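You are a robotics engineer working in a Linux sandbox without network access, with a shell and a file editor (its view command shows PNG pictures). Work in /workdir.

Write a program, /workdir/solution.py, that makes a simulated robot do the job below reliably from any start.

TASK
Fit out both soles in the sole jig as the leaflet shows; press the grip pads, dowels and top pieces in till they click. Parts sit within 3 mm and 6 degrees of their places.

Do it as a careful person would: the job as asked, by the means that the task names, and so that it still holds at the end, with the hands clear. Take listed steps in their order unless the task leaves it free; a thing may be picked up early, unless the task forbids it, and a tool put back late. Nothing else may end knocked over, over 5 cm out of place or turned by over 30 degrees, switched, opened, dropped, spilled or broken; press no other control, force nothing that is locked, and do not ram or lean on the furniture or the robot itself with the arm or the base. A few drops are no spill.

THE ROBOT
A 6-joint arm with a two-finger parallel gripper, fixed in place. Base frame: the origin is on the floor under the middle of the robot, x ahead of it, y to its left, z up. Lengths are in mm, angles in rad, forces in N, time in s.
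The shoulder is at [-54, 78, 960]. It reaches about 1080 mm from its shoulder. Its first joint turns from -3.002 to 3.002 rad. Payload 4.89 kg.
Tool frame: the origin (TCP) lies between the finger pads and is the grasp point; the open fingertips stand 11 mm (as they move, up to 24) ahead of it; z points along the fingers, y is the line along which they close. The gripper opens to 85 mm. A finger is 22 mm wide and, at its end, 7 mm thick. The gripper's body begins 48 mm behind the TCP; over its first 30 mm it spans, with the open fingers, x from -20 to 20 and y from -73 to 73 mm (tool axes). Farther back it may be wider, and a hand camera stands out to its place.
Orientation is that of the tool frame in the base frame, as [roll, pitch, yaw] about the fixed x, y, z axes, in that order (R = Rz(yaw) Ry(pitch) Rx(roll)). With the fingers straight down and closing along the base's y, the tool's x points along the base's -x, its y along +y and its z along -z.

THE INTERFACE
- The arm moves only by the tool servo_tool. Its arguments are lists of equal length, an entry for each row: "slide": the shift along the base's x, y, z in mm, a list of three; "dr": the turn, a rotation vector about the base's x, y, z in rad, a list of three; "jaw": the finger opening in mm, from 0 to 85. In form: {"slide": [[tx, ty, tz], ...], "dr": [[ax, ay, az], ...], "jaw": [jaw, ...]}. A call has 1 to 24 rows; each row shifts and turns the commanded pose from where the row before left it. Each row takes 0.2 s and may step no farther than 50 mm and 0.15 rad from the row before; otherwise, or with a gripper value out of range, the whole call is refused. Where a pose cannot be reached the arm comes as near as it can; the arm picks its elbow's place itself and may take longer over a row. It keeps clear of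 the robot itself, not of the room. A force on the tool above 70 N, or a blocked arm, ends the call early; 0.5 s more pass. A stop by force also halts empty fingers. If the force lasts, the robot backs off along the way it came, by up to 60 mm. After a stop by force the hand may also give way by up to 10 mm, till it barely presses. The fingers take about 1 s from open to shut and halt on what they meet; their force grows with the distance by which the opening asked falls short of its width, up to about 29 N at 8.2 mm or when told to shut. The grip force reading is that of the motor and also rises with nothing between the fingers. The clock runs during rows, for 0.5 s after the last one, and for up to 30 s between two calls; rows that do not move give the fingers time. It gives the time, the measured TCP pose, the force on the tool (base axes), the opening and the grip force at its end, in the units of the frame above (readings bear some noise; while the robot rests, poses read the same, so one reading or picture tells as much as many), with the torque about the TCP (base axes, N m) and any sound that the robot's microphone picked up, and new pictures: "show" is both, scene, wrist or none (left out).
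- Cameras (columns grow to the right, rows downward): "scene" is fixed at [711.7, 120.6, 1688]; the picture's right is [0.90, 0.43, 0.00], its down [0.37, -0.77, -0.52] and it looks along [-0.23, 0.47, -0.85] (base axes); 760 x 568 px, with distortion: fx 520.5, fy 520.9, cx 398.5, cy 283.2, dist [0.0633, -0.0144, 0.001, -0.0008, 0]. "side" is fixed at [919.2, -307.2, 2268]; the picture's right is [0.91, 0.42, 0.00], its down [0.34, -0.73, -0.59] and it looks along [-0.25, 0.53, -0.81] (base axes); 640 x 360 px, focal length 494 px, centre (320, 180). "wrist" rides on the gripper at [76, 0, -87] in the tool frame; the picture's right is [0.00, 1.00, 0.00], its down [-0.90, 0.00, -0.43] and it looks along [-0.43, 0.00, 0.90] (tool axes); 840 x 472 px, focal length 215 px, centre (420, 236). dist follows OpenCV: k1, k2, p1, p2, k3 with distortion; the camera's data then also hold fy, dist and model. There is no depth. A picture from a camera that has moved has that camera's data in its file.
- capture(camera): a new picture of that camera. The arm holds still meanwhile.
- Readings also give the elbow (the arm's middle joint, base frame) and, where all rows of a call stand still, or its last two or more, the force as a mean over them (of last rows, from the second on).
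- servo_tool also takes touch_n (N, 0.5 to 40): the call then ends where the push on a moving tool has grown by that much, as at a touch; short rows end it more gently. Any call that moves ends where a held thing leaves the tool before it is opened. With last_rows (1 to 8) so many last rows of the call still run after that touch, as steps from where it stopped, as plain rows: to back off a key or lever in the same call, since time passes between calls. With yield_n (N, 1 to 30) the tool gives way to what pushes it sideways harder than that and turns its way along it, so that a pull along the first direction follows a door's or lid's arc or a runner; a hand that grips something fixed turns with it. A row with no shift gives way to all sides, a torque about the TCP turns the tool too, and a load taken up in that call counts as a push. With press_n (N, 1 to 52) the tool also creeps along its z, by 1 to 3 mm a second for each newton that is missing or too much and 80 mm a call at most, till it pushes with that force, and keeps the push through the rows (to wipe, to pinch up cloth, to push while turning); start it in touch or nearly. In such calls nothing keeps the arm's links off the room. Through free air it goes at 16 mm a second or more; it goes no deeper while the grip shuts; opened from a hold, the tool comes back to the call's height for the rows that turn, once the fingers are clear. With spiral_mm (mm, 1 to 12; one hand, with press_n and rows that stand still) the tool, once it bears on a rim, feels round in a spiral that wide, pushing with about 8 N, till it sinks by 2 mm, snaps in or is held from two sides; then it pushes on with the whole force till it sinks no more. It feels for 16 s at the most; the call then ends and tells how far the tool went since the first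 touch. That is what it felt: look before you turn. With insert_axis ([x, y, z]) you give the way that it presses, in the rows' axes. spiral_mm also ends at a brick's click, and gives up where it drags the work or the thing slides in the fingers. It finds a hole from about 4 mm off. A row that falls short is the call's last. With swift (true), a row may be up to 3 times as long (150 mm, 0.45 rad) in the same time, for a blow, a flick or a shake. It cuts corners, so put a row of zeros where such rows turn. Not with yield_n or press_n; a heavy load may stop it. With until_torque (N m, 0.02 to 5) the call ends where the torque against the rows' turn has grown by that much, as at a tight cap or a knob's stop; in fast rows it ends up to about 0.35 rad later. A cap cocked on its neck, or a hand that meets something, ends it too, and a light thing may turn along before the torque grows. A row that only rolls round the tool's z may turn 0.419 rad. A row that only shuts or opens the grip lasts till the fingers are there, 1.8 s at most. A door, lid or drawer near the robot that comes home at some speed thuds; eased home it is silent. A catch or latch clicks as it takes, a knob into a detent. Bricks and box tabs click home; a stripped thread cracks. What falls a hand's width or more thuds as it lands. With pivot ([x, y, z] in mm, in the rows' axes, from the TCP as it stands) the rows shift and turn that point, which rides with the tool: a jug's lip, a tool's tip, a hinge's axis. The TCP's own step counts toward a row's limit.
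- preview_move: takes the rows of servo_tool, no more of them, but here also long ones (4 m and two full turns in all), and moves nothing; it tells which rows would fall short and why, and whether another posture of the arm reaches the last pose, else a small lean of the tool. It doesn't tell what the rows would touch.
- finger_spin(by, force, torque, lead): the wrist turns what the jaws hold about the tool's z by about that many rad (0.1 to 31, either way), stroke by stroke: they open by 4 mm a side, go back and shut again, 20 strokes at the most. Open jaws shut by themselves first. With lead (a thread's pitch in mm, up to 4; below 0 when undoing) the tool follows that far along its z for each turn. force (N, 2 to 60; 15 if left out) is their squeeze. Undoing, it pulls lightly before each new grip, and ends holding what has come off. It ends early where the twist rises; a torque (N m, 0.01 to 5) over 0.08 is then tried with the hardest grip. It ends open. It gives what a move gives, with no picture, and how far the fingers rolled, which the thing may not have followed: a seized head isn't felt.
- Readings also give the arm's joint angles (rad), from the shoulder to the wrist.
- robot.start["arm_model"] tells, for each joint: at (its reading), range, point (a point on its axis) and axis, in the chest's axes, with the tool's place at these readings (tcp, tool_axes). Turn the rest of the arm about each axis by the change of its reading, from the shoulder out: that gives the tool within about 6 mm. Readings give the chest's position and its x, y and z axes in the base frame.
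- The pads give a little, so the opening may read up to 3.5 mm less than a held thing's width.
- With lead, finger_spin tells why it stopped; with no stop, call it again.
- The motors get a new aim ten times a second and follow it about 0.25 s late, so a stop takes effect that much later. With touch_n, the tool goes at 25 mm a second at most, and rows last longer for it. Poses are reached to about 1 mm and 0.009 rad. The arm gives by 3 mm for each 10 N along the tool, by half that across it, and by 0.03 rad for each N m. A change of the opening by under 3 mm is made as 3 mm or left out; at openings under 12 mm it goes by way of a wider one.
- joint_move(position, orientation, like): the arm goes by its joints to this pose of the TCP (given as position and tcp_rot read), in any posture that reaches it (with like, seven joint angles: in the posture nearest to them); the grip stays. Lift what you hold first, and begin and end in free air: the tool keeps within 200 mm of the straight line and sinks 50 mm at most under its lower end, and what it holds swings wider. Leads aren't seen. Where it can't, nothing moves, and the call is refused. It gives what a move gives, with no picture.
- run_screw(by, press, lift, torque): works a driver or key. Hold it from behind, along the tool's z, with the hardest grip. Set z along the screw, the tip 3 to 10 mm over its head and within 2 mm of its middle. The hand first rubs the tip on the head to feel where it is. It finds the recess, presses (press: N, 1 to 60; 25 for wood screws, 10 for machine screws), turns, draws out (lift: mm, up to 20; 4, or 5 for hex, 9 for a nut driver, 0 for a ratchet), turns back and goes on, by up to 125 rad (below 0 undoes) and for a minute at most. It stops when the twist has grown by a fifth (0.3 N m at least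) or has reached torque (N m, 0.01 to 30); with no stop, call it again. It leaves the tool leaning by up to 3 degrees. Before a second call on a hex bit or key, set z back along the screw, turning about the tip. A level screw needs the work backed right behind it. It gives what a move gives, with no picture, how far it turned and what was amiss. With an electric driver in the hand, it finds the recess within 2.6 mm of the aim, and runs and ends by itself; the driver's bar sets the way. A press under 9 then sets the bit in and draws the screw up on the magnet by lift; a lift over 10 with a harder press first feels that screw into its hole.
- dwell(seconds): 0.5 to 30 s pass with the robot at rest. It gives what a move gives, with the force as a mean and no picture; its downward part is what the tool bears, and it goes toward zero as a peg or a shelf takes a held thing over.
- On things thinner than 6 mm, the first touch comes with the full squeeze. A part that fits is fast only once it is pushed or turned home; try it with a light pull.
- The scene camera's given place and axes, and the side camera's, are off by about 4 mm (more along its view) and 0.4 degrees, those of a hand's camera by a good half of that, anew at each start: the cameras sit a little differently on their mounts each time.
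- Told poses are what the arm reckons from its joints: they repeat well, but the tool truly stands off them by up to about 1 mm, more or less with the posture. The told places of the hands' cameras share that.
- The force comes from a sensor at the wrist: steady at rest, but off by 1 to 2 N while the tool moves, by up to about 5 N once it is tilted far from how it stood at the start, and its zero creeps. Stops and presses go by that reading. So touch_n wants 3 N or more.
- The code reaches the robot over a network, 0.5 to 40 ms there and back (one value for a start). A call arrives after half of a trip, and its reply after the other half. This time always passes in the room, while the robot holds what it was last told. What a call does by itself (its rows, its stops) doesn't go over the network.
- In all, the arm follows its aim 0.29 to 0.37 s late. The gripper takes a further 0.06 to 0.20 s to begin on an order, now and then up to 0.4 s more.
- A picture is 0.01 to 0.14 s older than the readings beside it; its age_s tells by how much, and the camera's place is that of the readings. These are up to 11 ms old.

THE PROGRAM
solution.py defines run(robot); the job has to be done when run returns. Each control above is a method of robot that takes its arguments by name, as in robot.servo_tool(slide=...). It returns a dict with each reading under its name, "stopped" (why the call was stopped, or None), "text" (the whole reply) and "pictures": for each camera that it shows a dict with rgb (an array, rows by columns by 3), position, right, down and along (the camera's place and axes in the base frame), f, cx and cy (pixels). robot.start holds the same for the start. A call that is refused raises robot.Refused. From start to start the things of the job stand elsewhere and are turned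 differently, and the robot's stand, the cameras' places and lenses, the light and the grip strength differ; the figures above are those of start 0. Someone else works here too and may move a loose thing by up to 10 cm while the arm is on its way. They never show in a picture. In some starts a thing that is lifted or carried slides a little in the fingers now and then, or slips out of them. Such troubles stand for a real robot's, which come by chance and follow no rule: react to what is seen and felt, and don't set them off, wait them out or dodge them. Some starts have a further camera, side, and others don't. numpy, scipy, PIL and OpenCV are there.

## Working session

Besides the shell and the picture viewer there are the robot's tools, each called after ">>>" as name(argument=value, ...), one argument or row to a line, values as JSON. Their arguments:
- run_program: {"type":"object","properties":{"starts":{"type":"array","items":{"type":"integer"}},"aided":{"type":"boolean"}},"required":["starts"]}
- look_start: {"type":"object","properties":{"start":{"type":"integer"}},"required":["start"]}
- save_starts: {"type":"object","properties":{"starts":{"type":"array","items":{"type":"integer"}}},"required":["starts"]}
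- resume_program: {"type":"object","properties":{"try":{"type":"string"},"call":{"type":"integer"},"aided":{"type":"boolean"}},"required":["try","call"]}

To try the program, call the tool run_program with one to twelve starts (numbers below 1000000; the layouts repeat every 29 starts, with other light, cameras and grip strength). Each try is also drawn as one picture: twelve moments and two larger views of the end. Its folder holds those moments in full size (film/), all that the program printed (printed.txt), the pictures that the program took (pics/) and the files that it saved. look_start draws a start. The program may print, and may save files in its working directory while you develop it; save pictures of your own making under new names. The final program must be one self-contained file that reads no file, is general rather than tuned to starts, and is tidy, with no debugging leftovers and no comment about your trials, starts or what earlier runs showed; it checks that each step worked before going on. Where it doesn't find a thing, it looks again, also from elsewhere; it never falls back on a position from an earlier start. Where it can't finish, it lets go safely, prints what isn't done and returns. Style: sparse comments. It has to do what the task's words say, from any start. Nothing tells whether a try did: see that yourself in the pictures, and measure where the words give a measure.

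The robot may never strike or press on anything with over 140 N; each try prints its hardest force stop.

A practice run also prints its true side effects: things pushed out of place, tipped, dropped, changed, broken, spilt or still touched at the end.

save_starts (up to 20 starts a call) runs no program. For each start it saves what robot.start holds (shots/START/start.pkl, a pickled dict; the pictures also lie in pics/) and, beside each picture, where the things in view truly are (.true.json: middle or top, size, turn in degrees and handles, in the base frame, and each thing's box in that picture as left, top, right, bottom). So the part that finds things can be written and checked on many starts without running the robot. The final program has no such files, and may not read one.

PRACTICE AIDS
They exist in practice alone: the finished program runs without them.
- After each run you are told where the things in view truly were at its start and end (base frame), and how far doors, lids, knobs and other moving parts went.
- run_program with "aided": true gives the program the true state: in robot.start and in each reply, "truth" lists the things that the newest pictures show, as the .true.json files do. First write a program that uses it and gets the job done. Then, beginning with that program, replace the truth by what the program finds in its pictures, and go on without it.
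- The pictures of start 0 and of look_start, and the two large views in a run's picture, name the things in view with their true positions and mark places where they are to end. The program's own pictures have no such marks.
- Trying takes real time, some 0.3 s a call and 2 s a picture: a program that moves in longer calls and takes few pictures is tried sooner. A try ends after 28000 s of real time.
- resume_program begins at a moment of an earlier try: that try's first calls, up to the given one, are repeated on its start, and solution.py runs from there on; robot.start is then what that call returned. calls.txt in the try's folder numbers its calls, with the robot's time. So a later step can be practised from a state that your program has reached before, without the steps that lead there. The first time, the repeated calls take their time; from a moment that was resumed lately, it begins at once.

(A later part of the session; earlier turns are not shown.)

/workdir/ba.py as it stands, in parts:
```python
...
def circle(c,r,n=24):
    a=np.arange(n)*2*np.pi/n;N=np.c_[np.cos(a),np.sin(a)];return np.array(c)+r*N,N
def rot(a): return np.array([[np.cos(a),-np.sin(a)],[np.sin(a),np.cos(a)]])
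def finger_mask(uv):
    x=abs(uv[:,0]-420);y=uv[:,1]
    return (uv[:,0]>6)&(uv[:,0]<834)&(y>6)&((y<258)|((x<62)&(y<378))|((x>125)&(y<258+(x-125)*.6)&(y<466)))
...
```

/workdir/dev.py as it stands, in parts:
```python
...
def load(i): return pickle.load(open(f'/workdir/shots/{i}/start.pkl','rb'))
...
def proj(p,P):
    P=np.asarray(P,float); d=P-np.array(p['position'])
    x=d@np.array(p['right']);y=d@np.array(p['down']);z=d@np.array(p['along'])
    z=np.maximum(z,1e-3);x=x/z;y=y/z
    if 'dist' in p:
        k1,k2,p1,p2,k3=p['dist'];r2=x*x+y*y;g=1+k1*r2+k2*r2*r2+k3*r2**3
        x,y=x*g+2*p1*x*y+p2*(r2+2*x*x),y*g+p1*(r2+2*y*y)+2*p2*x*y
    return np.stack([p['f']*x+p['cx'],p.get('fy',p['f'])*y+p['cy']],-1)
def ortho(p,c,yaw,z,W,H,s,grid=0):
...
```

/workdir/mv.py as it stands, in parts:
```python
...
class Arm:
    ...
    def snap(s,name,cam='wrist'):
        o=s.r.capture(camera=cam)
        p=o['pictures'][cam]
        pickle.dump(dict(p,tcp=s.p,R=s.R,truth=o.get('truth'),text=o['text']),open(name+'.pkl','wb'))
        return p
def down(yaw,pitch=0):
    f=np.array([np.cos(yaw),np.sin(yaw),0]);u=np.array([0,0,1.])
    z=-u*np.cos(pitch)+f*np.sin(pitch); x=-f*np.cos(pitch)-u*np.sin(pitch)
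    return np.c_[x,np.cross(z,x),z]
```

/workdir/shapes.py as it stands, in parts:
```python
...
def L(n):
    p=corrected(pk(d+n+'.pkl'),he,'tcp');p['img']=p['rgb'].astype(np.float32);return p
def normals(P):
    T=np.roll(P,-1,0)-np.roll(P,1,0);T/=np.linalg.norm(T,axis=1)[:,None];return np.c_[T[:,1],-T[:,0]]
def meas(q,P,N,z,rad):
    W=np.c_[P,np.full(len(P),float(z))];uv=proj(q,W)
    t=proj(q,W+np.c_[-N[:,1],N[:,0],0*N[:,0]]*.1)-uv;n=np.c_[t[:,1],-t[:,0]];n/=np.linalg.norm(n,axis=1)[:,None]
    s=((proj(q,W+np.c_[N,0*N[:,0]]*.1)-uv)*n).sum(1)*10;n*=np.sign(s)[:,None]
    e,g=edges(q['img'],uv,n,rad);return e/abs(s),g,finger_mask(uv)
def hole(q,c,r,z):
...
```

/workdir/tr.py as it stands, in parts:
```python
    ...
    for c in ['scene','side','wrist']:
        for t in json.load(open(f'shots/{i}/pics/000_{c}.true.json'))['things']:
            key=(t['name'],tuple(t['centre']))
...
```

View /workdir/v/a.png

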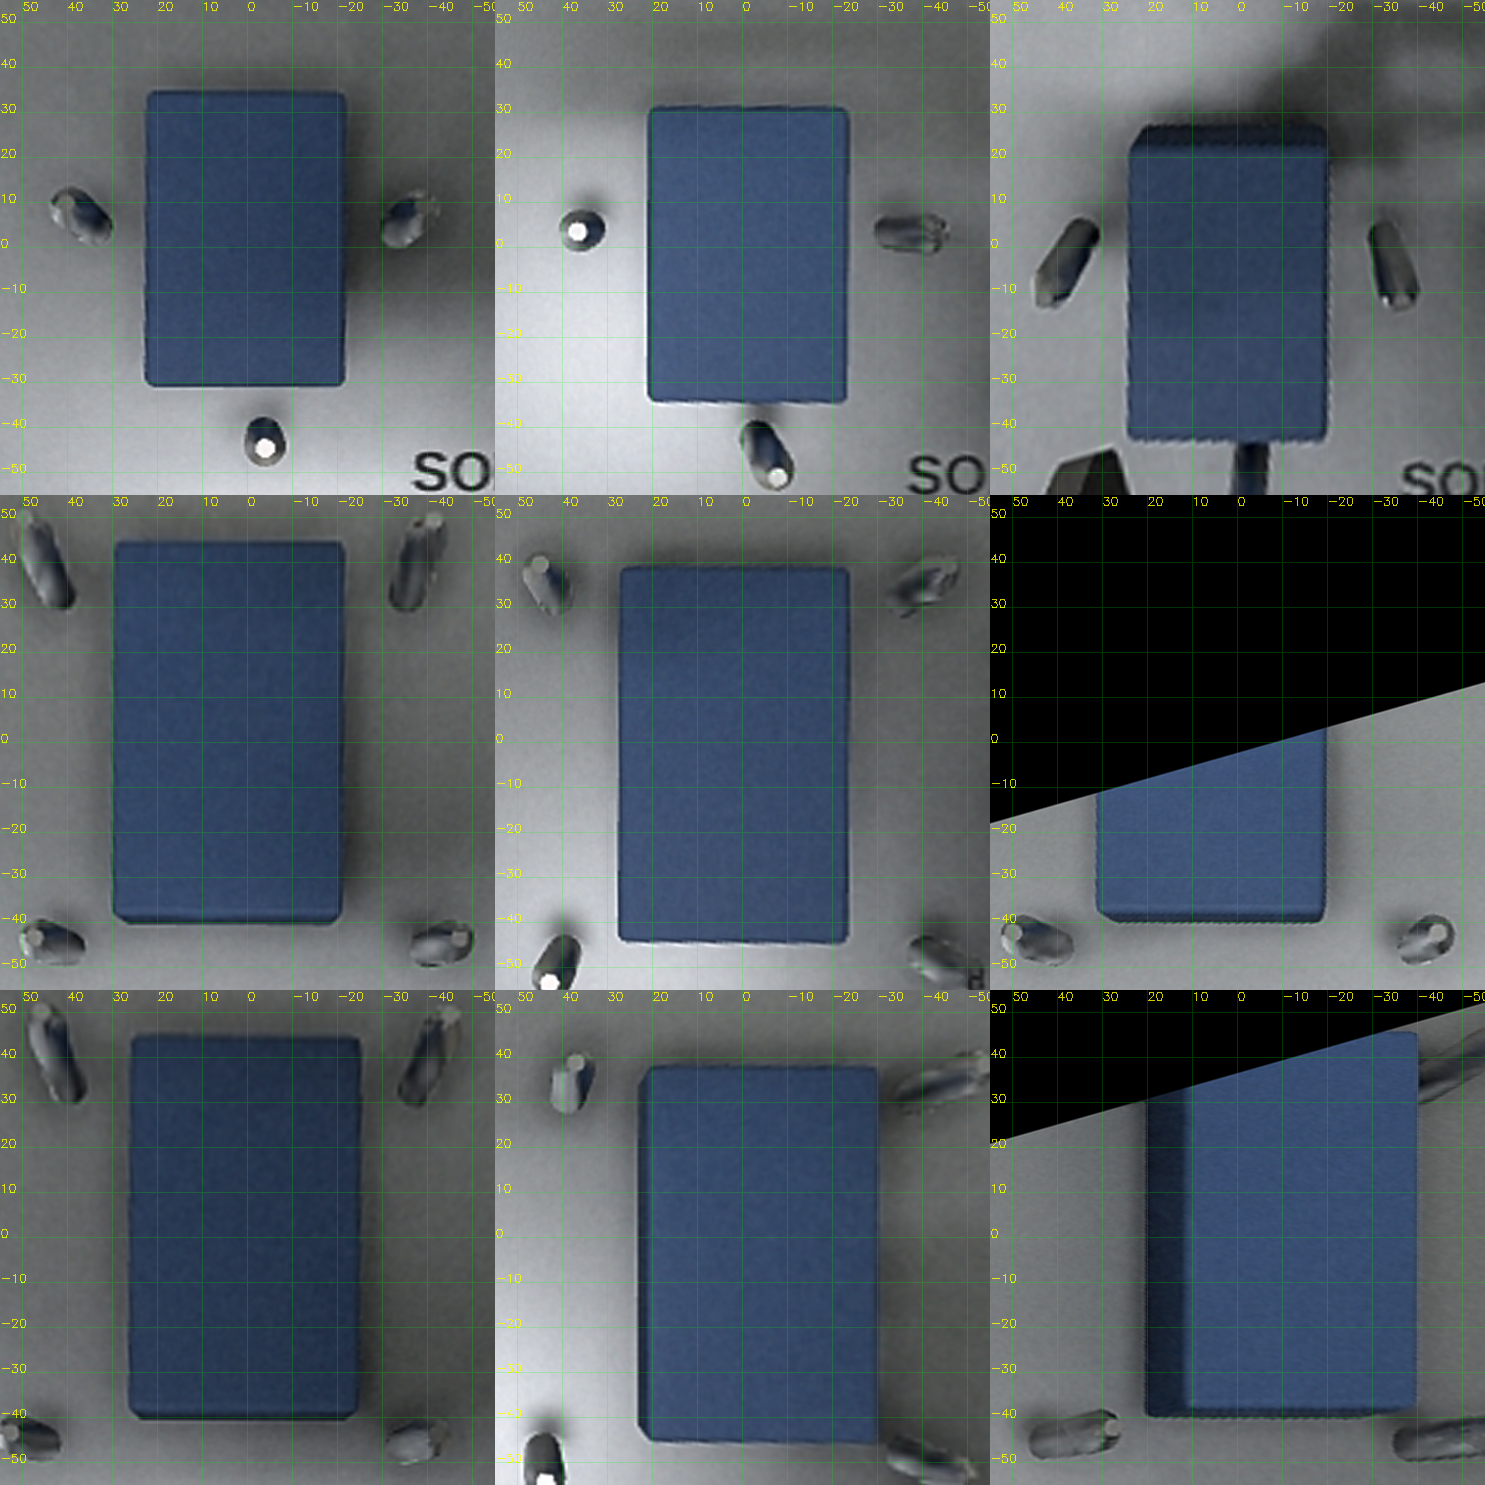

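```bash
cd /workdir; cat > sh3.py <<'E'
from shapes import *
y=np.radians(45.3);c=np.array([437,723.])
def at(u,v):return c+rot(y)@[u,v]
V={f'jig{k}':L(f'jig{k}') for k in range(16)};V['s']=L('jigside0')
def T(base,*obs):
    ps=[V[o[0]] for o in obs];uv=[proj(V[o[0]],np.r_[at(base[0]+o[1],base[1]+o[2]),744][None])[0] for o in obs]
    X=tri(ps,uv);return np.r_[(X[:2]-c)@rot(y),X[2]]
print(T((-75,68),('jig4',-44.5,-3.3),('jig11',-51,-7)))
print(T((70,68),('jig7',-43.7,47.6),('jig8',-53,43.5),('jig14',-42.5,50)))
print(T((70,68),('jig7',-43.7,-46.5),('jig14',-42.3,-44.5)))
print(T((70,-68),('jig6',49.5,44),('jig9',38.7,36.7)))
print('block',T((-75,68),('jig4',-31,23),('jig11',-34.5,21.7),('jig15',-43,24.5)))
def rect(p):
    u0,u1,v0,v1=p;P=[];N=[]
    for t in np.linspace(.1,.9,12):
        P+=[(u0+(u1-u0)*t,v0),(u0+(u1-u0)*t,v1),(u0,v0+(v1-v0)*t),(u1,v0+(v1-v0)*t)];N+=[(0,-1),(0,1),(-1,0),(1,0)]
    return np.array(P),np.array(N,float)
x=np.array([0,758., -105,-45,49,89, -105,-45,-87,-47, 31,107,48,94, 31,107,-92,-46])
for it in range(6):
    A=[];b=[]
    R=rot(y+x[0])
    for q in V.values():
        for j in range(4):
            P,N=rect(x[2+4*j:6+4*j]);W=c+P@R.T;NW=N@R.T
            e,g,ok=meas(q,W,NW,x[1],5 if it<3 else 2)
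            f=((q['position'][:2]-W)*NW).sum(1);h=q['position'][2]-x[1]
            ok&=(f<0)&(g>12)&(abs(f)<h)
            J=np.zeros((len(P),18));J[:,0]=P[:,0]*N[:,1]-P[:,1]*N[:,0];J[:,1]=-f/h
            for k,nn in enumerate([(-1,0),(1,0),(0,-1),(0,1)]):J[(N==nn).all(1),2+4*j+k]=sum(nn)
            A.append(J[ok]);b.append(e[ok])
    A=np.vstack(A);b=np.concatenate(b);w=np.ones(len(b))
    for _ in range(8):
        dx=np.linalg.lstsq(A*w[:,None],b*w,rcond=None)[0];r=b-A@dx;w=1/np.sqrt(1+(r/.3)**2)
    x+=dx
print(np.degrees(y+x[0]),x[1],x[2:].reshape(4,4),np.median(abs(r)))
np.save('blocks',x)
E
python3 sh3.py
```

```text
[-116.65    65.324  768.679]
[ 23.957 108.011 768.801]
[ 23.892  28.952 769.998]
[101.563 -29.814 768.984]
block [-105.54    89.059  759.32 ]
45.000580018653714 760.2145182987928 [[-105.487  -46.436   48.094   87.947]
 [-105.364  -46.542  -82.201  -42.545]
 [  28.83   104.016   49.362   95.316]
 [  28.686  104.009  -89.458  -43.538]] 0.16919499872091814
```

```bash
cd /workdir; cat > sh4.py <<'E'
from shapes import *
y=np.radians(45.0);c=np.array([437,723.])+rot(y)@[0,2.88]
def at(u,v):return c+rot(y)@[u,v]
V=[L(f'jig{k}') for k in range(16)]
pins=[(-117,62.5),(-72,102),(-72,34),(23.5,105),(23.5,26),(101.5,107),(101.5,32.5)]
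rows=[];out=[]
for s in(1,-1):
    row=[]
    for u,v in pins:
        C=at(u,v*s);ims=[]
        for q in V:
            X=np.r_[C,769.5]
            if finger_mask(proj(q,X[None]))[0] and np.linalg.norm(q['position']-X)<175:
                g=ortho(q,C,y,769.5,16,16,13).astype(float).mean(2);ims.append((g-g.mean())/g.std())
        m=np.mean(ims,0);row.append(np.clip(128+m*50,0,255))
        e=np.mean([np.hypot(*np.gradient(cv2.GaussianBlur(i,(0,0),2))) for i in ims],0)
        k=np.zeros((61,61));cv2.circle(k,(30,30),25,1,3)
        r=cv2.filter2D(e,-1,k);r[:55]=0;r[-55:]=0;r[:,:55]=0;r[:,-55:]=0;i,j=np.unravel_index(r.argmax(),r.shape)
        out.append((u+8-i/13,v*s+8-j/13));cv2.circle(row[-1],(int(j),int(i)),2,0,-1)
    rows.append(np.hstack(row))
cv2.imwrite('v/a.png',np.vstack(rows))
out=np.array(out).reshape(2,7,2);print(np.c_[out[0],out[1]])
P=np.load('sole.npy');pins=(out[0]+out[1]*[1,-1])/2
def dist(Q,P):
    return np.array([-cv2.pointPolygonTest(P.astype(np.float32),tuple(map(float,q)),True) for q in Q])
for m in(1,-1):
    s=least_squares(lambda x:dist((pins-x[:2])@rot(x[2]),P*[1,m])-x[3],[10,66,0.001,5],diff_step=1e-2,x_scale=[1,1,.01,1]);print(m,s.x,s.fun)
E
python3 sh4.py
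```

```text
[[-116.769   61.038 -115.692  -66.192]
 [ -71.462   98.846  -71.308  -98.923]
 [ -71.231   33.     -71.538  -31.923]
 [  23.731  105.231   23.192 -101.846]
 [  24.115   26.154   21.885  -25.538]
 [ 100.962  107.231  101.731 -107.154]
 [ 101.423   31.346  101.192  -31.115]]
1 [11.558 64.994 -0.006  5.03 ] [ 0.239  0.213 -0.197 -0.949  0.401  0.61  -0.318]
-1 [11.848 67.82   0.039  5.074] [ 0.532  1.007 -1.106 -3.711  3.293  2.422 -2.436][ WARN:0@0.815] global loadsave.cpp:1063 imwrite_ Unsupported depth image for selected encoder is fallbacked to CV_8U.
```

View /workdir/v/a.png

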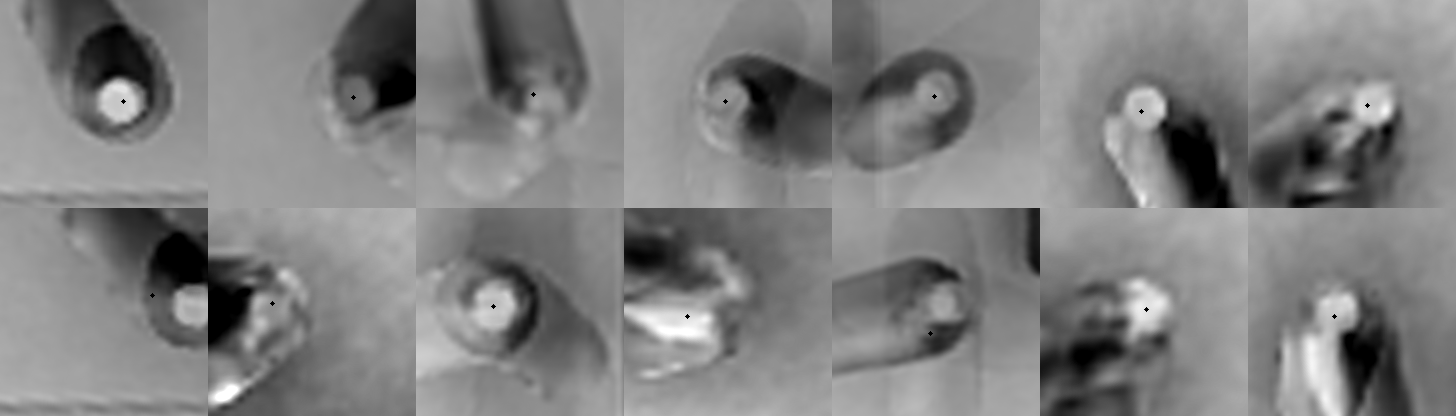

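```bash
cd /workdir; cat > sh5.py <<'E'
from shapes import *
V=[L(f'tray{k}') for k in range(18)]
y=np.radians(48)
def dshape(l,w):
    a=np.linspace(np.pi/2,1.5*np.pi,41);arc=np.c_[-0+ (l/2)*np.cos(a),w/2*np.sin(a)]
    s=np.linspace(0,l/2-2,11)[1:]
    P=np.vstack([arc,np.c_[s,-w/2+0*s],np.c_[np.full(9,l/2),np.linspace(-w/2+3,w/2-3,9)],np.c_[s[::-1],w/2+0*s]])
    N=normals(P);N[50]=[0,-1];N[51]=N[59]=[1,0];N[60]=[0,1];return P,N
def ell():
    a=np.arange(48)*np.pi/24;P=np.c_[40*np.cos(a),25*np.sin(a)];return P,normals(P)
for t in V[0]['truth']:
    if 'sole' in t['name'] or 'dowel' in t['name']:continue
    z=t['foot_top_z'][1]
    P,N=ell() if 'pad' in t['name'] else dshape(*t['size'][:2])
    c=np.array(t['centre'][:2])-[.8,0];th=np.radians(t['yaw']);E=[];Hs=[]
    for q in V:
        if np.linalg.norm(q['position'][:2]-c)>110 or q['position'][2]>950:continue
        cc,tt=c.copy(),th
        for it in range(3):
            W=cc+P@rot(tt).T;NW=N@rot(tt).T
            e,g,ok=meas(q,W,NW,z,3 if it==0 else 2);ok&=((q['position'][:2]-W)*NW).sum(1)<2
            if ok.sum()<len(P)*.9:break
            A=np.c_[NW,P[:,0]*N[:,1]-P[:,1]*N[:,0]][ok];x=np.linalg.lstsq(A,e[ok],rcond=None)[0];cc+=x[:2];tt+=x[2]
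        else:
            E.append(np.where(ok,e,np.nan))
            if 'lift' in t['name']:Hs.append([(hole(q,cc+rot(tt)@[s*13,0],4.6,z)-cc)@rot(tt) for s in(-1,1)])
    if not E:continue
    e=np.nanmedian(E,0);Q=P+N*e[:,None]
    print(t['name'],len(E),np.degrees(tt).round(2),np.mean(Hs,0).ravel() if Hs else '')
    if 'pad' in t['name']:print(e[::2].round(2))
    else:
        A=(Q[:21]+Q[20:41][::-1]*[1,-1])/2;B=(Q[41:51]*[1,-1]+Q[60:][::-1])/2
        print(np.vstack([B[::-2],A[::2]]).round(2).T,Q[51:60,0].mean().round(2))
E
python3 sh5.py 2>&1 | grep -v -i warn
```

```text
dark heel lift 1 48.0 [-13.503   0.031  12.454   0.031]
[[ 30.    24.    18.    12.     6.     0.01  -4.89  -9.61 -14.06 -18.29 -22.31 -25.68 -28.47 -30.67 -32.33 -32.46]
 [ 28.29  28.36  28.43  28.14  27.99  27.74  27.32  26.15  24.36  22.25  19.8   16.58  12.92   8.89   4.59   0.  ]] 31.61
pale heel lift 1 48.0 [-13.469  -0.008  12.604   0.058]
[[ 29.5   23.6   17.7   11.8    5.9    0.01  -4.8   -9.44 -13.84 -18.   -21.98 -25.29 -28.05 -30.19 -31.77 -31.93]
 [ 27.77  28.11  28.1   27.81  27.63  27.24  26.71  25.62  23.93  21.85  19.46  16.3   12.7    8.74   4.5    0.  ]] 31.11
tan heel lift 1 48.0 [-13.44    0.028  12.69    0.006]
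[[ 29.    23.2   17.4   11.6    5.8    0.01  -4.74  -9.31 -13.62 -17.74 -21.66 -24.98 -27.6  -29.69 -31.36 -31.62]
 [ 27.44  27.73  27.65  27.52  27.32  26.79  26.36  25.2   23.49  21.5   19.15  16.08  12.48   8.57   4.43   0.  ]] 30.78
dark heel lift 1 48.0 [-13.531   0.082  12.463   0.115]
[[ 30.    24.    18.    12.     6.     0.02  -4.85  -9.75 -14.03 -18.26 -22.27 -25.69 -28.46 -30.61 -32.26 -32.4 ]
 [ 28.25  28.31  28.37  28.04  27.85  27.55  27.07  26.62  24.3   22.21  19.75  16.59  12.91   8.87   4.57   0.  ]] 31.51
pale heel lift 1 48.0 [-13.461   0.07   12.64    0.004]
[[ 29.5   23.6   17.7   11.8    5.9    0.01  -4.8   -9.46 -13.83 -17.99 -21.99 -25.33 -28.05 -30.12 -31.78 -31.97]
 [ 27.86  28.14  27.98  27.83  27.69  27.2   26.74  25.68  23.91  21.83  19.48  16.33  12.7    8.71   4.5    0.  ]] 31.1
tan heel lift 1 48.0 [-13.341   0.035  12.655   0.002]
[[ 29.    23.2   17.4   11.6    5.8    0.01  -4.75  -9.29 -13.61 -17.73 -21.59 -24.91 -27.59 -29.67 -31.33 -31.82]
 [ 27.46  27.64  27.59  27.38  27.11  26.9   26.47  25.16  23.48  21.48  19.08  16.02  12.47   8.57   4.43   0.  ]] 30.71
rubber top piece 1 48.0 
[[ 29.    23.2   17.4   11.6    5.8    0.02  -4.69  -9.25 -13.58 -17.63 -21.49 -24.76 -27.44 -29.51 -31.07 -31.75]
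 [ 27.14  27.39  27.37  27.12  26.91  26.52  26.05  25.01  23.42  21.33  18.96  15.91  12.38   8.51   4.38   0.  ]] 30.31
grip pad 1 -42.0 
[ 0.31 -0.03 -0.04  0.07 -0.06 -0.05 -0.02 -0.04  0.05 -0.14 -0.01  0.01  0.2  -0.11 -0.04 -0.07  0.02 -0.01  0.07 -0.07 -0.01 -0.08 -0.04  0.07]
rubber top piece 1 48.0 
[[ 29.    23.2   17.4   11.6    5.8    0.01  -4.79  -9.54 -13.92 -17.73 -21.46 -24.64 -27.34 -29.36 -30.92 -31.17]
 [ 26.91  27.3   27.21  27.21  26.96  26.77  26.75  26.02  24.17  21.48  18.93  15.8   12.32   8.45   4.36   0.  ]] 30.4
grip pad 1 -42.0 
[ 0.08  0.07 -0.1  -0.06 -0.09 -0.11 -0.21 -0.08 -0.2   0.04 -0.04 -0.02 -0.06 -0.07 -0.11  0.04 -0.06 -0.17 -0.07 -0.14 -0.14 -0.08 -0.08  0.01]
```

```bash
cd /workdir; cat > col.py <<'E'
from ba import *
import os,collections
S=collections.defaultdict(list)
for i in sorted(map(int,os.listdir('shots'))):
    s=load(i)
    T={}
    for c in['scene','side','wrist']:
        if os.path.exists(f'shots/{i}/pics/000_{c}.true.json'):
            for t in json.load(open(f'shots/{i}/pics/000_{c}.true.json'))['things']:T[(t['name'],*t['centre'])]=t
    T=list(T.values())
    for cam in['wrist','scene']:
        p=s['pictures'][cam];img=p['rgb'].astype(np.float32)
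        def samp(P):
            uv=proj(p,P);ok=finger_mask(uv) if cam=='wrist' else (uv>3).all(1)&(uv<[757,565]).all(1)
            if ok.mean()<.7:return None
            uv=uv[ok].astype(np.float32);return np.median(cv2.remap(img,uv[None,:,0],uv[None,:,1],1)[0],0)
        tray=[t for t in T if 'sole' not in t['name']];c=np.mean([t['centre'][:2] for t in tray],0);R=rot(np.radians([t for t in T if 'lift' in t['name']][0]['yaw']))
        ref=samp(np.c_[c+np.array([(u,v) for u in(-120,-80,-40,0,40,90) for v in(165,170)])@R.T,np.full(12,740)])
        if ref is None or ref.mean()<70:continue
        def add(n,col):
            if col is None:return
            l=np.log((col+4)/(ref+4));S[cam,n].append([l[0]-l[1],l[2]-l[1],l.mean()])
        S[cam,'ref'].append([np.log(ref[0]/ref[1]),np.log(ref[2]/ref[1]),ref.mean()])
        add('tray',samp(np.c_[c+np.array([(u,v) for u in(-120,-80,-40) for v in(66,-26)])@R.T,np.full(6,746)]))
        for t in T:
            if 'dowel' in t['name']:continue
            P=np.array([(u,v) for u in(-8,0,8) for v in(-14,-10,10,14)])@rot(np.radians(t['yaw'])).T+t['centre'][:2]
            add(t['name'].replace('left ','').replace('right ',''),samp(np.c_[P,np.full(len(P),t['foot_top_z'][1])]))
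for k in sorted(S):
    a=np.array(S[k]);print(k,len(a),*np.percentile(a,[3,50,97],axis=0).T.round(2))
def margin(p,R):
    W=p-242*R[:,2]-[60,0,960];r=np.hypot(W[0],W[1]);q=np.arctan2(W[1],W[0])-np.arcsin(138/r)
    n=np.array([-np.sin(q),np.cos(q),0]);e=np.cross(R[:,2],n);e/=np.linalg.norm(e);X=W-100*e-138*n
    return 817-np.linalg.norm(X)
from mv import down
m=load(0)['arm_model'];P=np.array(m['point']);n=np.array(m['axis'][1]);perp=lambda v:np.linalg.norm(v-n*(v@n))
print(perp(P[3]-P[1]),perp(P[4]-P[3]),(P[6]-P[0])@n,perp(P[6]-P[5]))
print(margin(np.array([129.7,919.3,822.7]),down(1.1)),margin(np.array([243.2,903.6,813.7]),down(1.1)))
for i in range(29):
    T=json.load(open(f'shots/{i}/pics/000_side.true.json'))['things']+json.load(open(f'shots/{i}/pics/000_scene.true.json'))['things'];o={}
    for t in T:
        y=np.radians(t['yaw']);c=np.array(t['centre'],float)
        if 'sole' in t['name']:
            c[:2]+=rot(y)@[-35,0];c[2]=778;o[t['name']]=next((a for a in range(0,60,2) if margin(c,down(y,np.radians(a)))>8),99)
        elif 'pad' in t['name']:c[2]=782;o['pad']=min(o.get('pad',999),round(margin(c,down(y))))
    print(i,o,end='; ')
E
python3 col.py
```

```text
('scene', 'dark heel lift') 58 [0.22 0.27 0.33] [-0.12 -0.07 -0.03] [-1.07 -0.93 -0.58]
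('scene', 'grip pad') 58 [0.63 0.74 0.8 ] [-0.07 -0.04 -0.01] [-0.91 -0.81 -0.45]
('scene', 'pale heel lift') 58 [0.08 0.1  0.13] [-0.19 -0.17 -0.14] [-0.09  0.06  0.44]
('scene', 'ref') 29 [-0.06 -0.    0.06] [-0.15 -0.08 -0.01] [ 97.87 130.61 166.33]
('scene', 'rubber top piece') 58 [-0.01  0.01  0.04] [0.05 0.08 0.1 ] [-1.29 -1.07 -0.68]
('scene', 'sole') 58 [0.28 0.31 0.34] [-0.38 -0.34 -0.26] [-0.5  -0.33  0.03]
('scene', 'tan heel lift') 58 [0.43 0.49 0.53] [-0.53 -0.46 -0.36] [-0.57 -0.41 -0.03]
('scene', 'tray') 29 [-0.1  -0.08  0.24] [-0.15  0.11  0.12] [-0.71 -0.5  -0.16]
('wrist', 'dark heel lift') 37 [0.26 0.3  0.32] [-0.12 -0.09 -0.07] [-1.03 -0.97 -0.85]
('wrist', 'grip pad') 26 [0.71 0.76 0.8 ] [-0.09 -0.05 -0.02] [-0.88 -0.85 -0.73]
('wrist', 'pale heel lift') 39 [0.09 0.1  0.11] [-0.19 -0.16 -0.15] [-0.05  0.05  0.16]
('wrist', 'ref') 26 [-0.05 -0.    0.05] [-0.13 -0.07 -0.02] [131.89 160.69 187.63]
('wrist', 'rubber top piece') 42 [-0.01  0.02  0.03] [0.05 0.08 0.1 ] [-1.23 -1.13 -0.95]
('wrist', 'sole') 19 [0.28 0.31 0.32] [-0.4  -0.37 -0.34] [-0.39 -0.33 -0.07]
('wrist', 'tan heel lift') 39 [0.45 0.49 0.5 ] [-0.54 -0.5  -0.44] [-0.51 -0.43 -0.28]
('wrist', 'tray') 21 [-0.1  -0.09  0.23] [-0.22  0.1   0.13] [-0.57 -0.51 -0.31]
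424.9527028899992 392.02527975286455 134.02939000000003 141.38591645086728
-1.2776554558040516 -0.22093621191834245
0 {'left sole': 0, 'right sole': 0, 'pad': 23}; 1 {'left sole': 0, 'right sole': 0, 'pad': 50}; 2 {'left sole': 0, 'right sole': 0, 'pad': 31}; 3 {'left sole': 0, 'right sole': 0, 'pad': 125}; 4 {'left sole': 0, 'right sole': 0, 'pad': 175}; 5 {'left sole': 0, 'right sole': 0, 'pad': 22}; 6 {'left sole': 0, 'right sole': 0, 'pad': 117}; 7 {'left sole': 0, 'right sole': 8, 'pad': 159}; 8 {'left sole': 0, 'right sole': 0, 'pad': 33}; 9 {'left sole': 0, 'right sole': 0, 'pad': 110}; 10 {'left sole': 0, 'right sole': 0, 'pad': 112}; 11 {'left sole': 0, 'right sole': 0, 'pad': 190}; 12 {'left sole': 0, 'right sole': 6, 'pad': 132}; 13 {'left sole': 0, 'right sole': 14, 'pad': 83}; 14 {'left sole': 0, 'right sole': 0, 'pad': 50}; 15 {'left sole': 0, 'right sole': 0, 'pad': 117}; 16 {'left sole': 0, 'right sole': 0, 'pad': 134}; 17 {'left sole': 0, 'right sole': 0, 'pad': 148}; 18 {'left sole': 0, 'right sole': 0, 'pad': 97}; 19 {'left sole': 0, 'right sole': 22, 'pad': 106}; 20 {'left sole': 0, 'right sole': 0, 'pad': 196}; 21 {'left sole': 0, 'right sole': 0, 'pad': 156}; 22 {'left sole': 0, 'right sole': 0, 'pad': 152}; 23 {'left sole': 0, 'right sole': 28, 'pad': 10}; 24 {'left sole': 0, 'right sole': 0, 'pad': 90}; 25 {'left sole': 0, 'right sole': 8, 'pad': 75}; 26 {'left sole': 0, 'right sole': 0, 'pad': 72}; 27 {'left sole': 0, 'right sole': 0, 'pad': 48}; 28 {'left sole': 0, 'right sole': 0, 'pad': 49}; 
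```

```bash
cd /workdir; mkdir -p src; cat > src/a_geom.py <<'E'
"""Fit out two shoe soles in the sole jig: soles, grip pads, dowels, three heel lifts, top pieces.

Poses are 4x4 matrices in the base frame (mm). A part's frame lies in the middle of its
top face, x towards the toe. The jig's frame lies on top of its blue rests.
"""
import cv2
import numpy as np
from scipy.interpolate import PchipInterpolator
from scipy.spatial.transform import Rotation as Rot

UP = np.array([0.0, 0.0, 1.0])


class Trouble(Exception):
    """A step did not work."""


# ---------------------------------------------------------------- geometry

def pose(p=(0, 0, 0), turn=(0, 0, 0)):
    T = np.eye(4)
    T[:3, :3] = Rot.from_rotvec(turn).as_matrix()
    T[:3, 3] = p
    return T


def flat(x=0.0, y=0.0, z=0.0, yaw=0.0):
    return pose((x, y, z), (0, 0, yaw))


def apply(T, points):
    return np.asarray(points, float) @ T[:3, :3].T + T[:3, 3]


def inv(T):
    return np.linalg.inv(T)


def yaw_of(T):
    return float(np.arctan2(T[1, 0], T[0, 0]))


def tilt_of(T):
    return float(np.arccos(np.clip(T[2, 2], -1, 1)))


def wrap(angle):
    return (angle + np.pi) % (2 * np.pi) - np.pi


def shifted(T, d):
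    return pose(d) @ T


def at_height(T, z):
    return shifted(T, UP * (z - T[2, 3]))


def unit(v):
    return v / np.maximum(np.linalg.norm(v, axis=-1, keepdims=True), 1e-9)


def hand_down(p, yaw, pitch=0.0):
    """Tool pose with the fingers down, leaning by pitch towards yaw, the camera behind them."""
    return flat(*p, yaw) @ pose(turn=(0, np.pi - pitch, 0))


def heading(tool):
    return float(np.arctan2(-tool[0, 1], tool[1, 1]))


def robust_solve(residuals, sigma, scale=0.35):
    """Gauss-Newton with Cauchy weights; sigma is each unknown's prior spread (0: fixed)."""
    sigma = np.asarray(sigma, float)
    free = np.flatnonzero(sigma)
    x = np.zeros(len(sigma))
    r0 = residuals(x)
    steps = np.eye(len(sigma))[free] * 1e-4
    J = np.stack([(residuals(s) - r0) / 1e-4 for s in steps], axis=1)
    r = r0
    for width in (6, 4, 2, 1.5, 1, 1, 1, 1):
        w = 1 / (1 + (r / (scale * width)) ** 2)
        H = (J.T * w) @ J + np.diag(1 / sigma[free] ** 2)
        x[free] = -np.linalg.solve(H, (J.T * w) @ r0)
        r = r0 + J @ x[free]
    return x, r


E
cat > src/b_shapes.py <<'E'
# ---------------------------------------------------------------- the parts

def circle(x, y, radius, n=20):
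    a = np.arange(n) * 2 * np.pi / n
    return np.c_[x + radius * np.cos(a), y + radius * np.sin(a)]


def box(x, y, length, width):
    return np.array([(-1, -1), (1, -1), (1, 1), (-1, 1)]) * (length / 2, width / 2) + (x, y)


def sole_outline(side):
    x = [-122.5, -122, -120, -115, -110, -100, -90, -80, -70, -60, -50, -40, -30, -20, -10, 0,
         10, 20, 30, 40, 50, 60, 70, 80, 90, 100, 110, 115, 120, 122, 122.8]
    width = [0, 9.5, 20.2, 34.6, 42.7, 51.8, 55.4, 56.6, 57.1, 56.5, 54.7, 52.5, 51.4, 52.4, 56.3,
             61.1, 66.6, 73.5, 79.7, 82.4, 81.7, 79.9, 77.6, 72.3, 64.6, 55, 41.7, 32.5, 19.1, 10, 0]
    s = 0.15 - 122.65 * np.cos(np.linspace(0, np.pi, 90))
    half = PchipInterpolator(x, width)(s) / 2
    swing = side * np.interp(s, [-50, -10, 10, 30, 50, 70, 90, 123], [0, 0.15, 0.42, 0.9, 1.7, 2.85, 4.3, 7.15])
    return np.vstack([np.c_[s, swing - half], np.c_[s, swing + half][-2:0:-1]])


def heel_outline(inset):
    half = np.array([(32, 28.25), (20, 28.4), (6.5, 27.9), (0.5, 27.6), (-4.4, 27.2), (-9.1, 26.15),
                     (-13.6, 24.35), (-17.8, 22.25), (-21.8, 19.8), (-25.2, 16.6), (-28, 12.9),
                     (-30.2, 8.9), (-31.7, 4.6), (-32, 0)]) * (1 - inset / 32, 1 - inset / 28.4)
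    return np.vstack([half, half[-2::-1] * (1, -1)])


def edge_points(polygon, spacing):
    """Points along a counter-clockwise polygon, and their outward normals."""
    sides = np.roll(polygon, -1, axis=0) - polygon
    ends = np.cumsum(np.linalg.norm(sides, axis=1))
    n = int(ends[-1] / spacing)
    s = (np.arange(n) + 0.5) * ends[-1] / n
    i = np.searchsorted(ends, s)
    along = unit(sides[i])
    points = polygon[i] + sides[i] - along * (ends[i] - s)[:, None]
    return points, np.c_[along[:, 1], -along[:, 0]]


class Shape:
    """A flat part. Its colour is log(red/green), log(blue/green) and log brightness against the bench."""

    def __init__(self, name, outlines, thick, colour, holes=(), spacing=2.5):
        self.name, self.outlines, self.thick = name, outlines, thick
        self.colour, self.holes = np.array(colour), [circle(*h) for h in holes]
        rims = [edge_points(o, spacing) for o in outlines]
        bores = [edge_points(h, 1.2) for h in self.holes]
        points = np.vstack([p for p, _ in rims + bores])
        normals = np.vstack([n for _, n in rims] + [-n for _, n in bores])
        self.points = np.c_[points, np.zeros(len(points))]
        self.normals = np.c_[normals, np.zeros(len(points))]
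        self.on_rim = np.arange(len(points)) < sum(len(p) for p, _ in rims)
        self.radius = np.linalg.norm(points, axis=1).max()

    def corners(self):
        top = self.points[self.on_rim]
        return np.vstack([top, top - UP * self.thick])


HEEL_X, DOWEL_X = -90.5, (-77.5, -103.5)
PAD_X, PAD_Y = 55.7, 2.0
NEST_Y = 65.1
LEFT, RIGHT = 1, -1


def make_sole(name, side):
    holes = [(x, 0, 4.05) for x in DOWEL_X] + [(PAD_X + d, side * PAD_Y, 3.8) for d in (-22, 22)]
    return Shape(name, [sole_outline(side)], 10, (0.31, -0.36, -0.3), holes, 3.5)


def make_lift(name, inset, colour):
    return Shape(name, [heel_outline(inset)], 6, colour, [(-13, 0, 4.6), (13, 0, 4.6)])


SOLES = {LEFT: make_sole("left sole", LEFT), RIGHT: make_sole("right sole", RIGHT)}
PAD = Shape("grip pad", [circle(0, 0, 1, 64) * (40, 25)], 6, (0.76, -0.05, -0.85))
DOWEL = Shape("dowel", [circle(0, 0, 4)], 29, (0.27, -0.36, -0.3), spacing=1.0)
DARK = make_lift("dark lift", 0, (0.3, -0.09, -0.97))
PALE = make_lift("pale lift", 0.45, (0.1, -0.17, 0.0))
TAN = make_lift("tan lift", 0.85, (0.49, -0.5, -0.43))
TOP = Shape("top piece", [heel_outline(1.15)], 9, (0.02, 0.08, -1.15))
JIG = Shape("jig", [box(x, side * y, length, width) for side in (LEFT, RIGHT)
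                    for x, y, length, width in ((-87, NEST_Y, 59, 39.8), (55.4, 69.4, 75.2, 46))],
            14, (-0.4, 0.5, -0.8), spacing=4)

REST_Z = 760.2
TRAY_Z = {PAD: 6, DOWEL: 17, DARK: 6, PALE: 6, TAN: 6, TOP: 9}


E
cat > src/c_vision.py <<'E'
# ---------------------------------------------------------------- vision

def tip_reach(opening):
    """How far the fingertips stand ahead of the TCP."""
    return float(np.interp(opening, [0, 20, 40, 55, 70, 85], [24, 23.7, 22, 19.7, 16.2, 11]))


def block(xs, ys, zs):
    return np.array([(x, y, z) for x in xs for y in ys for z in zs], float)


class View:
    """A picture with its camera's pose."""

    def __init__(self, picture, camera=None):
        self.image = picture["rgb"].astype(np.float32)
        self.focal = np.array([picture["f"], picture.get("fy", picture["f"])])
        self.centre = np.array([picture["cx"], picture["cy"]])
        self.dist = picture.get("dist")
        if camera is None:
            camera = pose(picture["position"])
            camera[:3, :3] = np.c_[picture["right"], picture["down"], picture["along"]]
        self.camera = camera
        self.clear = np.zeros(self.image.shape[:2], np.uint8)
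        self.clear[4:-4, 4:-4] = 1

    def project(self, points, camera=None):
        camera = self.camera if camera is None else camera
        q = (points - camera[:3, 3]) @ camera[:3, :3]
        xy = np.clip(q[..., :2] / np.maximum(q[..., 2:], 1.0), -8, 8)
        if self.dist is not None:
            k1, k2, p1, p2, k3 = self.dist
            x, y = xy[..., 0], xy[..., 1]
            r2 = np.minimum(x * x + y * y, 1.5)
            gain = 1 + k1 * r2 + k2 * r2 ** 2 + k3 * r2 ** 3
            xy = np.stack([x * gain + 2 * p1 * x * y + p2 * (r2 + 2 * x * x),
                           y * gain + 2 * p2 * x * y + p1 * (r2 + 2 * y * y)], axis=-1)
        return xy * self.focal + self.centre

    def hide(self, points, margin=3):
        hull = cv2.convexHull(np.round(self.project(points)).astype(np.int32))
        cv2.fillConvexPoly(self.clear, hull, 0)
        cv2.polylines(self.clear, [hull], True, 0, 2 * margin)

    def hide_gripper(self, tool, opening):
        half, tip = opening / 2, tip_reach(opening)
        self.hide(apply(tool, block((-38, 38), (-45, 45), (-60, -70))))
        for s in (1, -1):
            self.hide(apply(tool, block((-11, 11), (s * half, s * (half + 8)), (tip, tip - 38))), 2)
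            self.hide(apply(tool, block((-9, 9), (s * (half + 7), s * (half + 15)), (tip - 14, tip - 40))))
            self.hide(apply(tool, np.vstack([
                block((-19, 19), (s * half, s * (half + 32)), (tip - 38,)),
                block((-19, 19), (s * 6, s * 75), (-68,))])))

    def without(self, things):
        """The same view with these (shape, pose) pairs masked out."""
        other = copy.copy(self)
        other.clear = self.clear.copy()
        for shape, T in things:
            other.hide(apply(T, shape.corners()))
        return other

    def sample(self, uv, source=None, mode=cv2.INTER_CUBIC):
        uv = uv.astype(np.float32)
        return cv2.remap(self.image if source is None else source, uv[..., 0], uv[..., 1], mode)

    def sees(self, uv):
        return self.sample(np.atleast_2d(uv).reshape(-1, uv.shape[-2], 2), self.clear,
                           cv2.INTER_NEAREST).reshape(uv.shape[:-1]) > 0

    def plan(self, plane, half, step):
        """The picture laid on a plane: columns along its x, rows along its y."""
        s = np.arange(-int(half / step), int(half / step) + 1) * step
        x, y = np.meshgrid(s, s)
        uv = self.project(apply(plane, np.stack([x, y, 0 * x], axis=-1)))
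        return self.sample(uv, mode=cv2.INTER_LINEAR), self.sees(uv)

    def edges(self, uv, normal, radius):
        """Offset (px) and strength of the best colour edge along each normal."""
        t = np.arange(-radius - 1.5, radius + 1.51, 0.25)
        across = normal[:, ::-1] * (-0.7, 0.7)
        line = uv[:, None] + t[:, None] * normal[:, None]
        profile = sum(self.sample(line + k * across[:, None]) for k in (-1, 0, 1)) / 3
        slope = np.linalg.norm(profile[:, 4:] - profile[:, :-4], axis=2)
        t = t[2:-2]
        peak = np.zeros(slope.shape, bool)
        peak[:, 1:-1] = (slope[:, 1:-1] >= slope[:, 2:]) & (slope[:, 1:-1] >= slope[:, :-2])
        rated = slope * peak * np.exp(-0.5 * (t / radius) ** 2)
        best = rated.argmax(axis=1)
        strength = (slope * peak)[np.arange(len(uv)), best]
        w = np.maximum(slope - 0.6 * strength[:, None], 0) * (abs(t - t[best, None]) < 1.3)
        return (w @ t) / np.maximum(w.sum(axis=1), 1e-6), strength


def likeness(rgb, white, colour):
    """From 0 to 1: how well pixels match a part's colour."""
    level = np.log((np.maximum(rgb, 0) + 4) / (white + 4))
    hue = np.stack([level[..., 0] - level[..., 1], level[..., 2] - level[..., 1]], axis=-1)
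    size = np.linalg.norm(colour[:2])
    off = hue - colour[:2]
    along = off @ colour[:2] / size
    across = (off ** 2).sum(axis=-1) - along ** 2
    d2 = (along / (0.05 + 0.17 * size)) ** 2 + across / (0.055 + 0.07 * size) ** 2
    d2 += ((level.mean(axis=-1) - colour[2]) / 0.5) ** 2
    return np.exp(-0.25 * d2 ** 2).astype(np.float32)


def stencil(shape, yaw, step):
    """Kernel that averages over a shape and takes off the average over a band round it."""
    band = max(2, round(5 / step))
    n = int(shape.radius / step) + band + 1
    turn = flat(yaw=yaw)[:2, :2]
    inside = np.zeros((2 * n + 1, 2 * n + 1), np.uint8)

    def fill(polygons, value):
        for polygon in polygons:
            cv2.fillPoly(inside, [np.round((polygon @ turn.T / step + n) * 16).astype(np.int32)], value, shift=4)

    fill(shape.outlines, 1)
    fill(shape.holes, 0)
    around = cv2.dilate(inside, cv2.getStructuringElement(cv2.MORPH_ELLIPSE, (2 * band + 1,) * 2)) - inside
    return (inside / inside.sum() - around / around.sum()).astype(np.float32)


def candidates(view, shape, plane, half, step, yaws, rate, count=1):
    """The best matches of a shape on a plane, as (score, pose), best first."""
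    rgb, seen = view.plan(plane, half + shape.radius + 6, step)
    rating = np.where(seen, rate(rgb), 0.3).astype(np.float32)
    scores = np.stack([cv2.filter2D(rating, -1, stencil(shape, yaw, step), borderType=cv2.BORDER_REPLICATE)
                       for yaw in yaws])
    best = scores.max(axis=0)
    middle = len(best) // 2
    y, x = (np.indices(best.shape) - middle) * step
    best[np.maximum(abs(x), abs(y)) > half] = -1
    found = []
    for _ in range(count):
        i = np.unravel_index(best.argmax(), best.shape)
        found.append((float(best[i]), plane @ flat(x[i], y[i], 0, yaws[scores[:, i[0], i[1]].argmax()])))
        best[np.hypot(x - x[i], y - y[i]) < max(12, min(shape.radius, 45))] = -1
    return found


def match_edges(view, shape, T, radius, walls=True):
    """Pair a shape's visible edges with the picture's: points, pixels, pixel normals, number tried."""
    normals = shape.normals @ T[:3, :3].T
    top = apply(T, shape.points)
    uv = view.project(top)
    tangent = unit(view.project(top + 0.2 * np.cross(T[:3, 2], normals)) - uv)
    n = tangent[:, ::-1] * (1, -1)
    foot = view.project(top - T[:3, 2] * shape.thick)
    wall = abs(((foot - uv) * n).sum(axis=1))
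    facing = shape.on_rim & (((view.camera[:3, 3] - top) * normals).sum(axis=1) > 0)
    wide = facing & (wall > 3.5) & walls
    use_top = ~facing | (wall < 0.5) | (wide & (radius < 0.6 * wall))
    use_foot = wide | (facing & (radius > 2.5) & walls)
    points = np.vstack([shape.points[use_top], shape.points[use_foot] - UP * shape.thick])
    uv, n = np.vstack([uv[use_top], foot[use_foot]]), np.vstack([n[use_top], n[use_foot]])
    seen = view.sees(uv)
    if not seen.any():
        return points[:0], uv[:0], n[:0], 0
    points, uv, n = points[seen], uv[seen], n[seen]
    offset, strength = view.edges(uv, n, radius)
    good = strength > 5
    return points[good], (uv + offset[:, None] * n)[good], n[good], len(uv)


LYING = (20, 20, 0, 0, 0, 0.3)
LEVEL = (20, 20, 10, 0, 0, 0.3)
LOOSE = (20, 20, 10, 0.2, 0.2, 0.3)


def fit(view, shape, T, sigma=LYING, radii=(4, 3, 2, 1.5, 1.5), walls=True):
    """Refine a pose on the picture's edges. Gives it with the share of edges that agree."""
    share = 0.0
    for radius in radii:
        points, uv, n, tried = match_edges(view, shape, T, radius, walls)
        if len(points) < 12:
            return T, 0.0

        def residuals(x):
            return ((view.project(apply(T @ pose(x[:3], x[3:]), points)) - uv) * n).sum(axis=1)

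        x, r = robust_solve(residuals, sigma)
        T = T @ pose(x[:3], x[3:])
        share = np.sum(abs(r) < 0.7) / max(tried, 0.3 * len(shape.points))
    return T, float(share)


def blueness(rgb):
    red, green, blue = np.moveaxis(np.maximum(rgb, 0) + 4, -1, 0)
    return np.clip(np.minimum(np.log(blue / red) - 0.25, np.log(blue / green) - 0.15) / 0.15, 0, 1)


def spot_jig(view):
    """Rough pose of the jig anywhere in reach, with its score."""
    plane = flat(0, 0, REST_Z)
    _, T = candidates(view, JIG, plane, 1100, 6, np.radians(np.arange(0, 360, 6)), blueness)[0]
    yaws = np.radians(np.r_[-8:9, 172:189])
    return candidates(view, JIG, T, 40, 2, yaws, blueness)[0]


def calibrate(shots, mount, jig):
    """Camera mount and jig pose that explain the rests' edges in all (view, tool pose) shots."""
    share = 0.0
    for radius in (6, 4, 3, 2, 1.5, 1.5):
        pairs = []
        for view, tool in shots:
            view.camera = tool @ mount
            pairs.append((view, tool, *match_edges(view, JIG, jig, radius, walls=False)))

        def residuals(x):
            camera, T = mount @ pose(x[:3], x[3:6]), jig @ flat(x[6], x[7], 0, x[8])
            return np.concatenate([((view.project(apply(T, points), tool @ camera) - uv) * n).sum(axis=1)
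                                   for view, tool, points, uv, n, _ in pairs])

        x, r = robust_solve(residuals, (3, 3, 3, 0.005, 0.005, 0.005, 20, 20, 0.2), 0.5)
        mount, jig = mount @ pose(x[:3], x[3:6]), jig @ flat(x[6], x[7], 0, x[8])
        share = np.sum(abs(r) < 1) / max(sum(p[-1] for p in pairs), 200)
    return mount, jig, share


E
sed -i 's/^import cv2$/import copy\n\nimport cv2/' src/a_geom.py
cat > t1.py <<'E'
import time
exec(''.join(open(f'src/{n}.py').read() for n in['a_geom','b_shapes','c_vision']))
from dev import load,pk,show
import json
np.set_printoptions(precision=2,suppress=True,linewidth=200)
if __name__=='__main__':
  for i in range(29):
    s=load(i);o=[]
    for c in['scene','side','wrist']:
        t=time.time();sc,T=spot_jig(View(s['pictures'][c]));o.append(f'{sc:.2f} {T[:2,3].round()} {np.degrees(yaw_of(T)):.0f}')
    print(i,*o,round(time.time()-t,1),sep=' | ')
E
python3 t1.py
```

```text
0 | 0.72 [449. 727.] 45 | 0.76 [444. 729.] 45 | 0.55 [440. 728.] 45 | 0.5
1 | 0.76 [487. 619.] 45 | 0.66 [466. 623.] 45 | 0.45 [471. 624.] 46 | 0.6
2 | 0.44 [438. 651.] 45 | 0.62 [439. 661.] 45 | 0.75 [441. 660.] 45 | 0.6
3 | 0.69 [383. 658.] 45 | 0.71 [373. 659.] 45 | 0.43 [370. 664.] 45 | 0.6
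4 | 0.69 [377. 593.] 45 | 0.72 [378. 588.] 45 | 0.30 [469. 491.] 44 | 0.6
5 | 0.72 [485. 695.] 45 | 0.60 [478. 692.] 45 | 0.53 [472. 694.] 45 | 0.6
6 | 0.60 [372. 660.] 45 | 0.60 [369. 672.] 45 | 0.44 [370. 658.] 44 | 0.6
7 | 0.68 [301. 733.] 45 | 0.59 [294. 735.] 45 | 0.65 [301. 724.] 45 | 0.6
8 | 0.65 [478. 622.] 45 | 0.66 [477. 630.] 45 | 0.72 [478. 626.] 45 | 0.6
9 | 0.58 [412. 617.] 45 | 0.26 [365. 601.] -128 | 0.65 [406. 622.] 45 | 0.6
10 | 0.79 [405. 624.] 46 | 0.50 [409. 625.] 45 | 0.57 [402. 624.] 45 | 0.6
11 | 0.51 [312. 666.] 45 | 0.57 [303. 657.] 45 | 0.20 [395. 562.] 45 | 0.6
12 | 0.48 [370. 649.] 45 | 0.57 [365. 667.] 45 | 0.25 [372. 656.] 46 | 0.6
13 | 0.58 [406. 685.] 45 | 0.62 [415. 701.] 45 | 0.70 [405. 690.] 45 | 0.6
14 | 0.74 [451. 661.] 45 | 0.67 [435. 669.] 45 | 0.62 [438. 657.] 45 | 0.6
15 | 0.56 [399. 630.] 46 | 0.52 [404. 631.] 45 | 0.69 [402. 618.] 43 | 0.6
16 | 0.61 [412. 628.] 45 | 0.71 [402. 630.] 45 | 0.69 [405. 621.] 45 | 0.6
17 | 0.76 [372. 669.] 45 | 0.81 [357. 663.] 45 | 0.76 [373. 661.] 45 | 0.6
18 | 0.90 [402. 690.] 45 | 0.68 [411. 699.] 45 | 0.66 [405. 693.] 45 | 0.6
19 | 0.74 [369. 666.] 45 | 0.55 [373. 662.] 45 | 0.35 [377. 649.] 46 | 0.6
20 | 0.67 [328. 638.] 45 | 0.57 [340. 622.] 45 | 0.19 [427. 523.] 44 | 0.6
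21 | 0.73 [341. 623.] 46 | 0.05 [-632.  143.] -154 | 0.69 [339. 624.] 45 | 0.6
22 | 0.50 [384. 669.] 45 | 0.62 [378. 660.] 45 | 0.54 [375. 654.] 45 | 0.6
23 | 0.79 [447. 729.] 45 | 0.79 [441. 741.] 45 | 0.50 [439. 727.] 45 | 0.6
24 | 0.81 [444. 654.] 45 | 0.70 [447. 663.] 45 | 0.76 [441. 660.] 45 | 0.6
25 | 0.82 [371. 737.] 45 | 0.77 [359. 733.] 45 | 0.27 [475. 623.] 44 | 0.6
26 | 0.78 [438. 666.] 45 | 0.81 [444. 663.] 45 | 0.70 [443. 653.] 45 | 0.6
27 | 0.69 [469. 701.] 45 | 0.66 [481. 697.] 45 | 0.30 [570. 588.] 42 | 0.5
28 | 0.66 [397. 695.] 45 | 0.64 [403. 694.] 45 | 0.69 [403. 697.] 45 | 0.6
```

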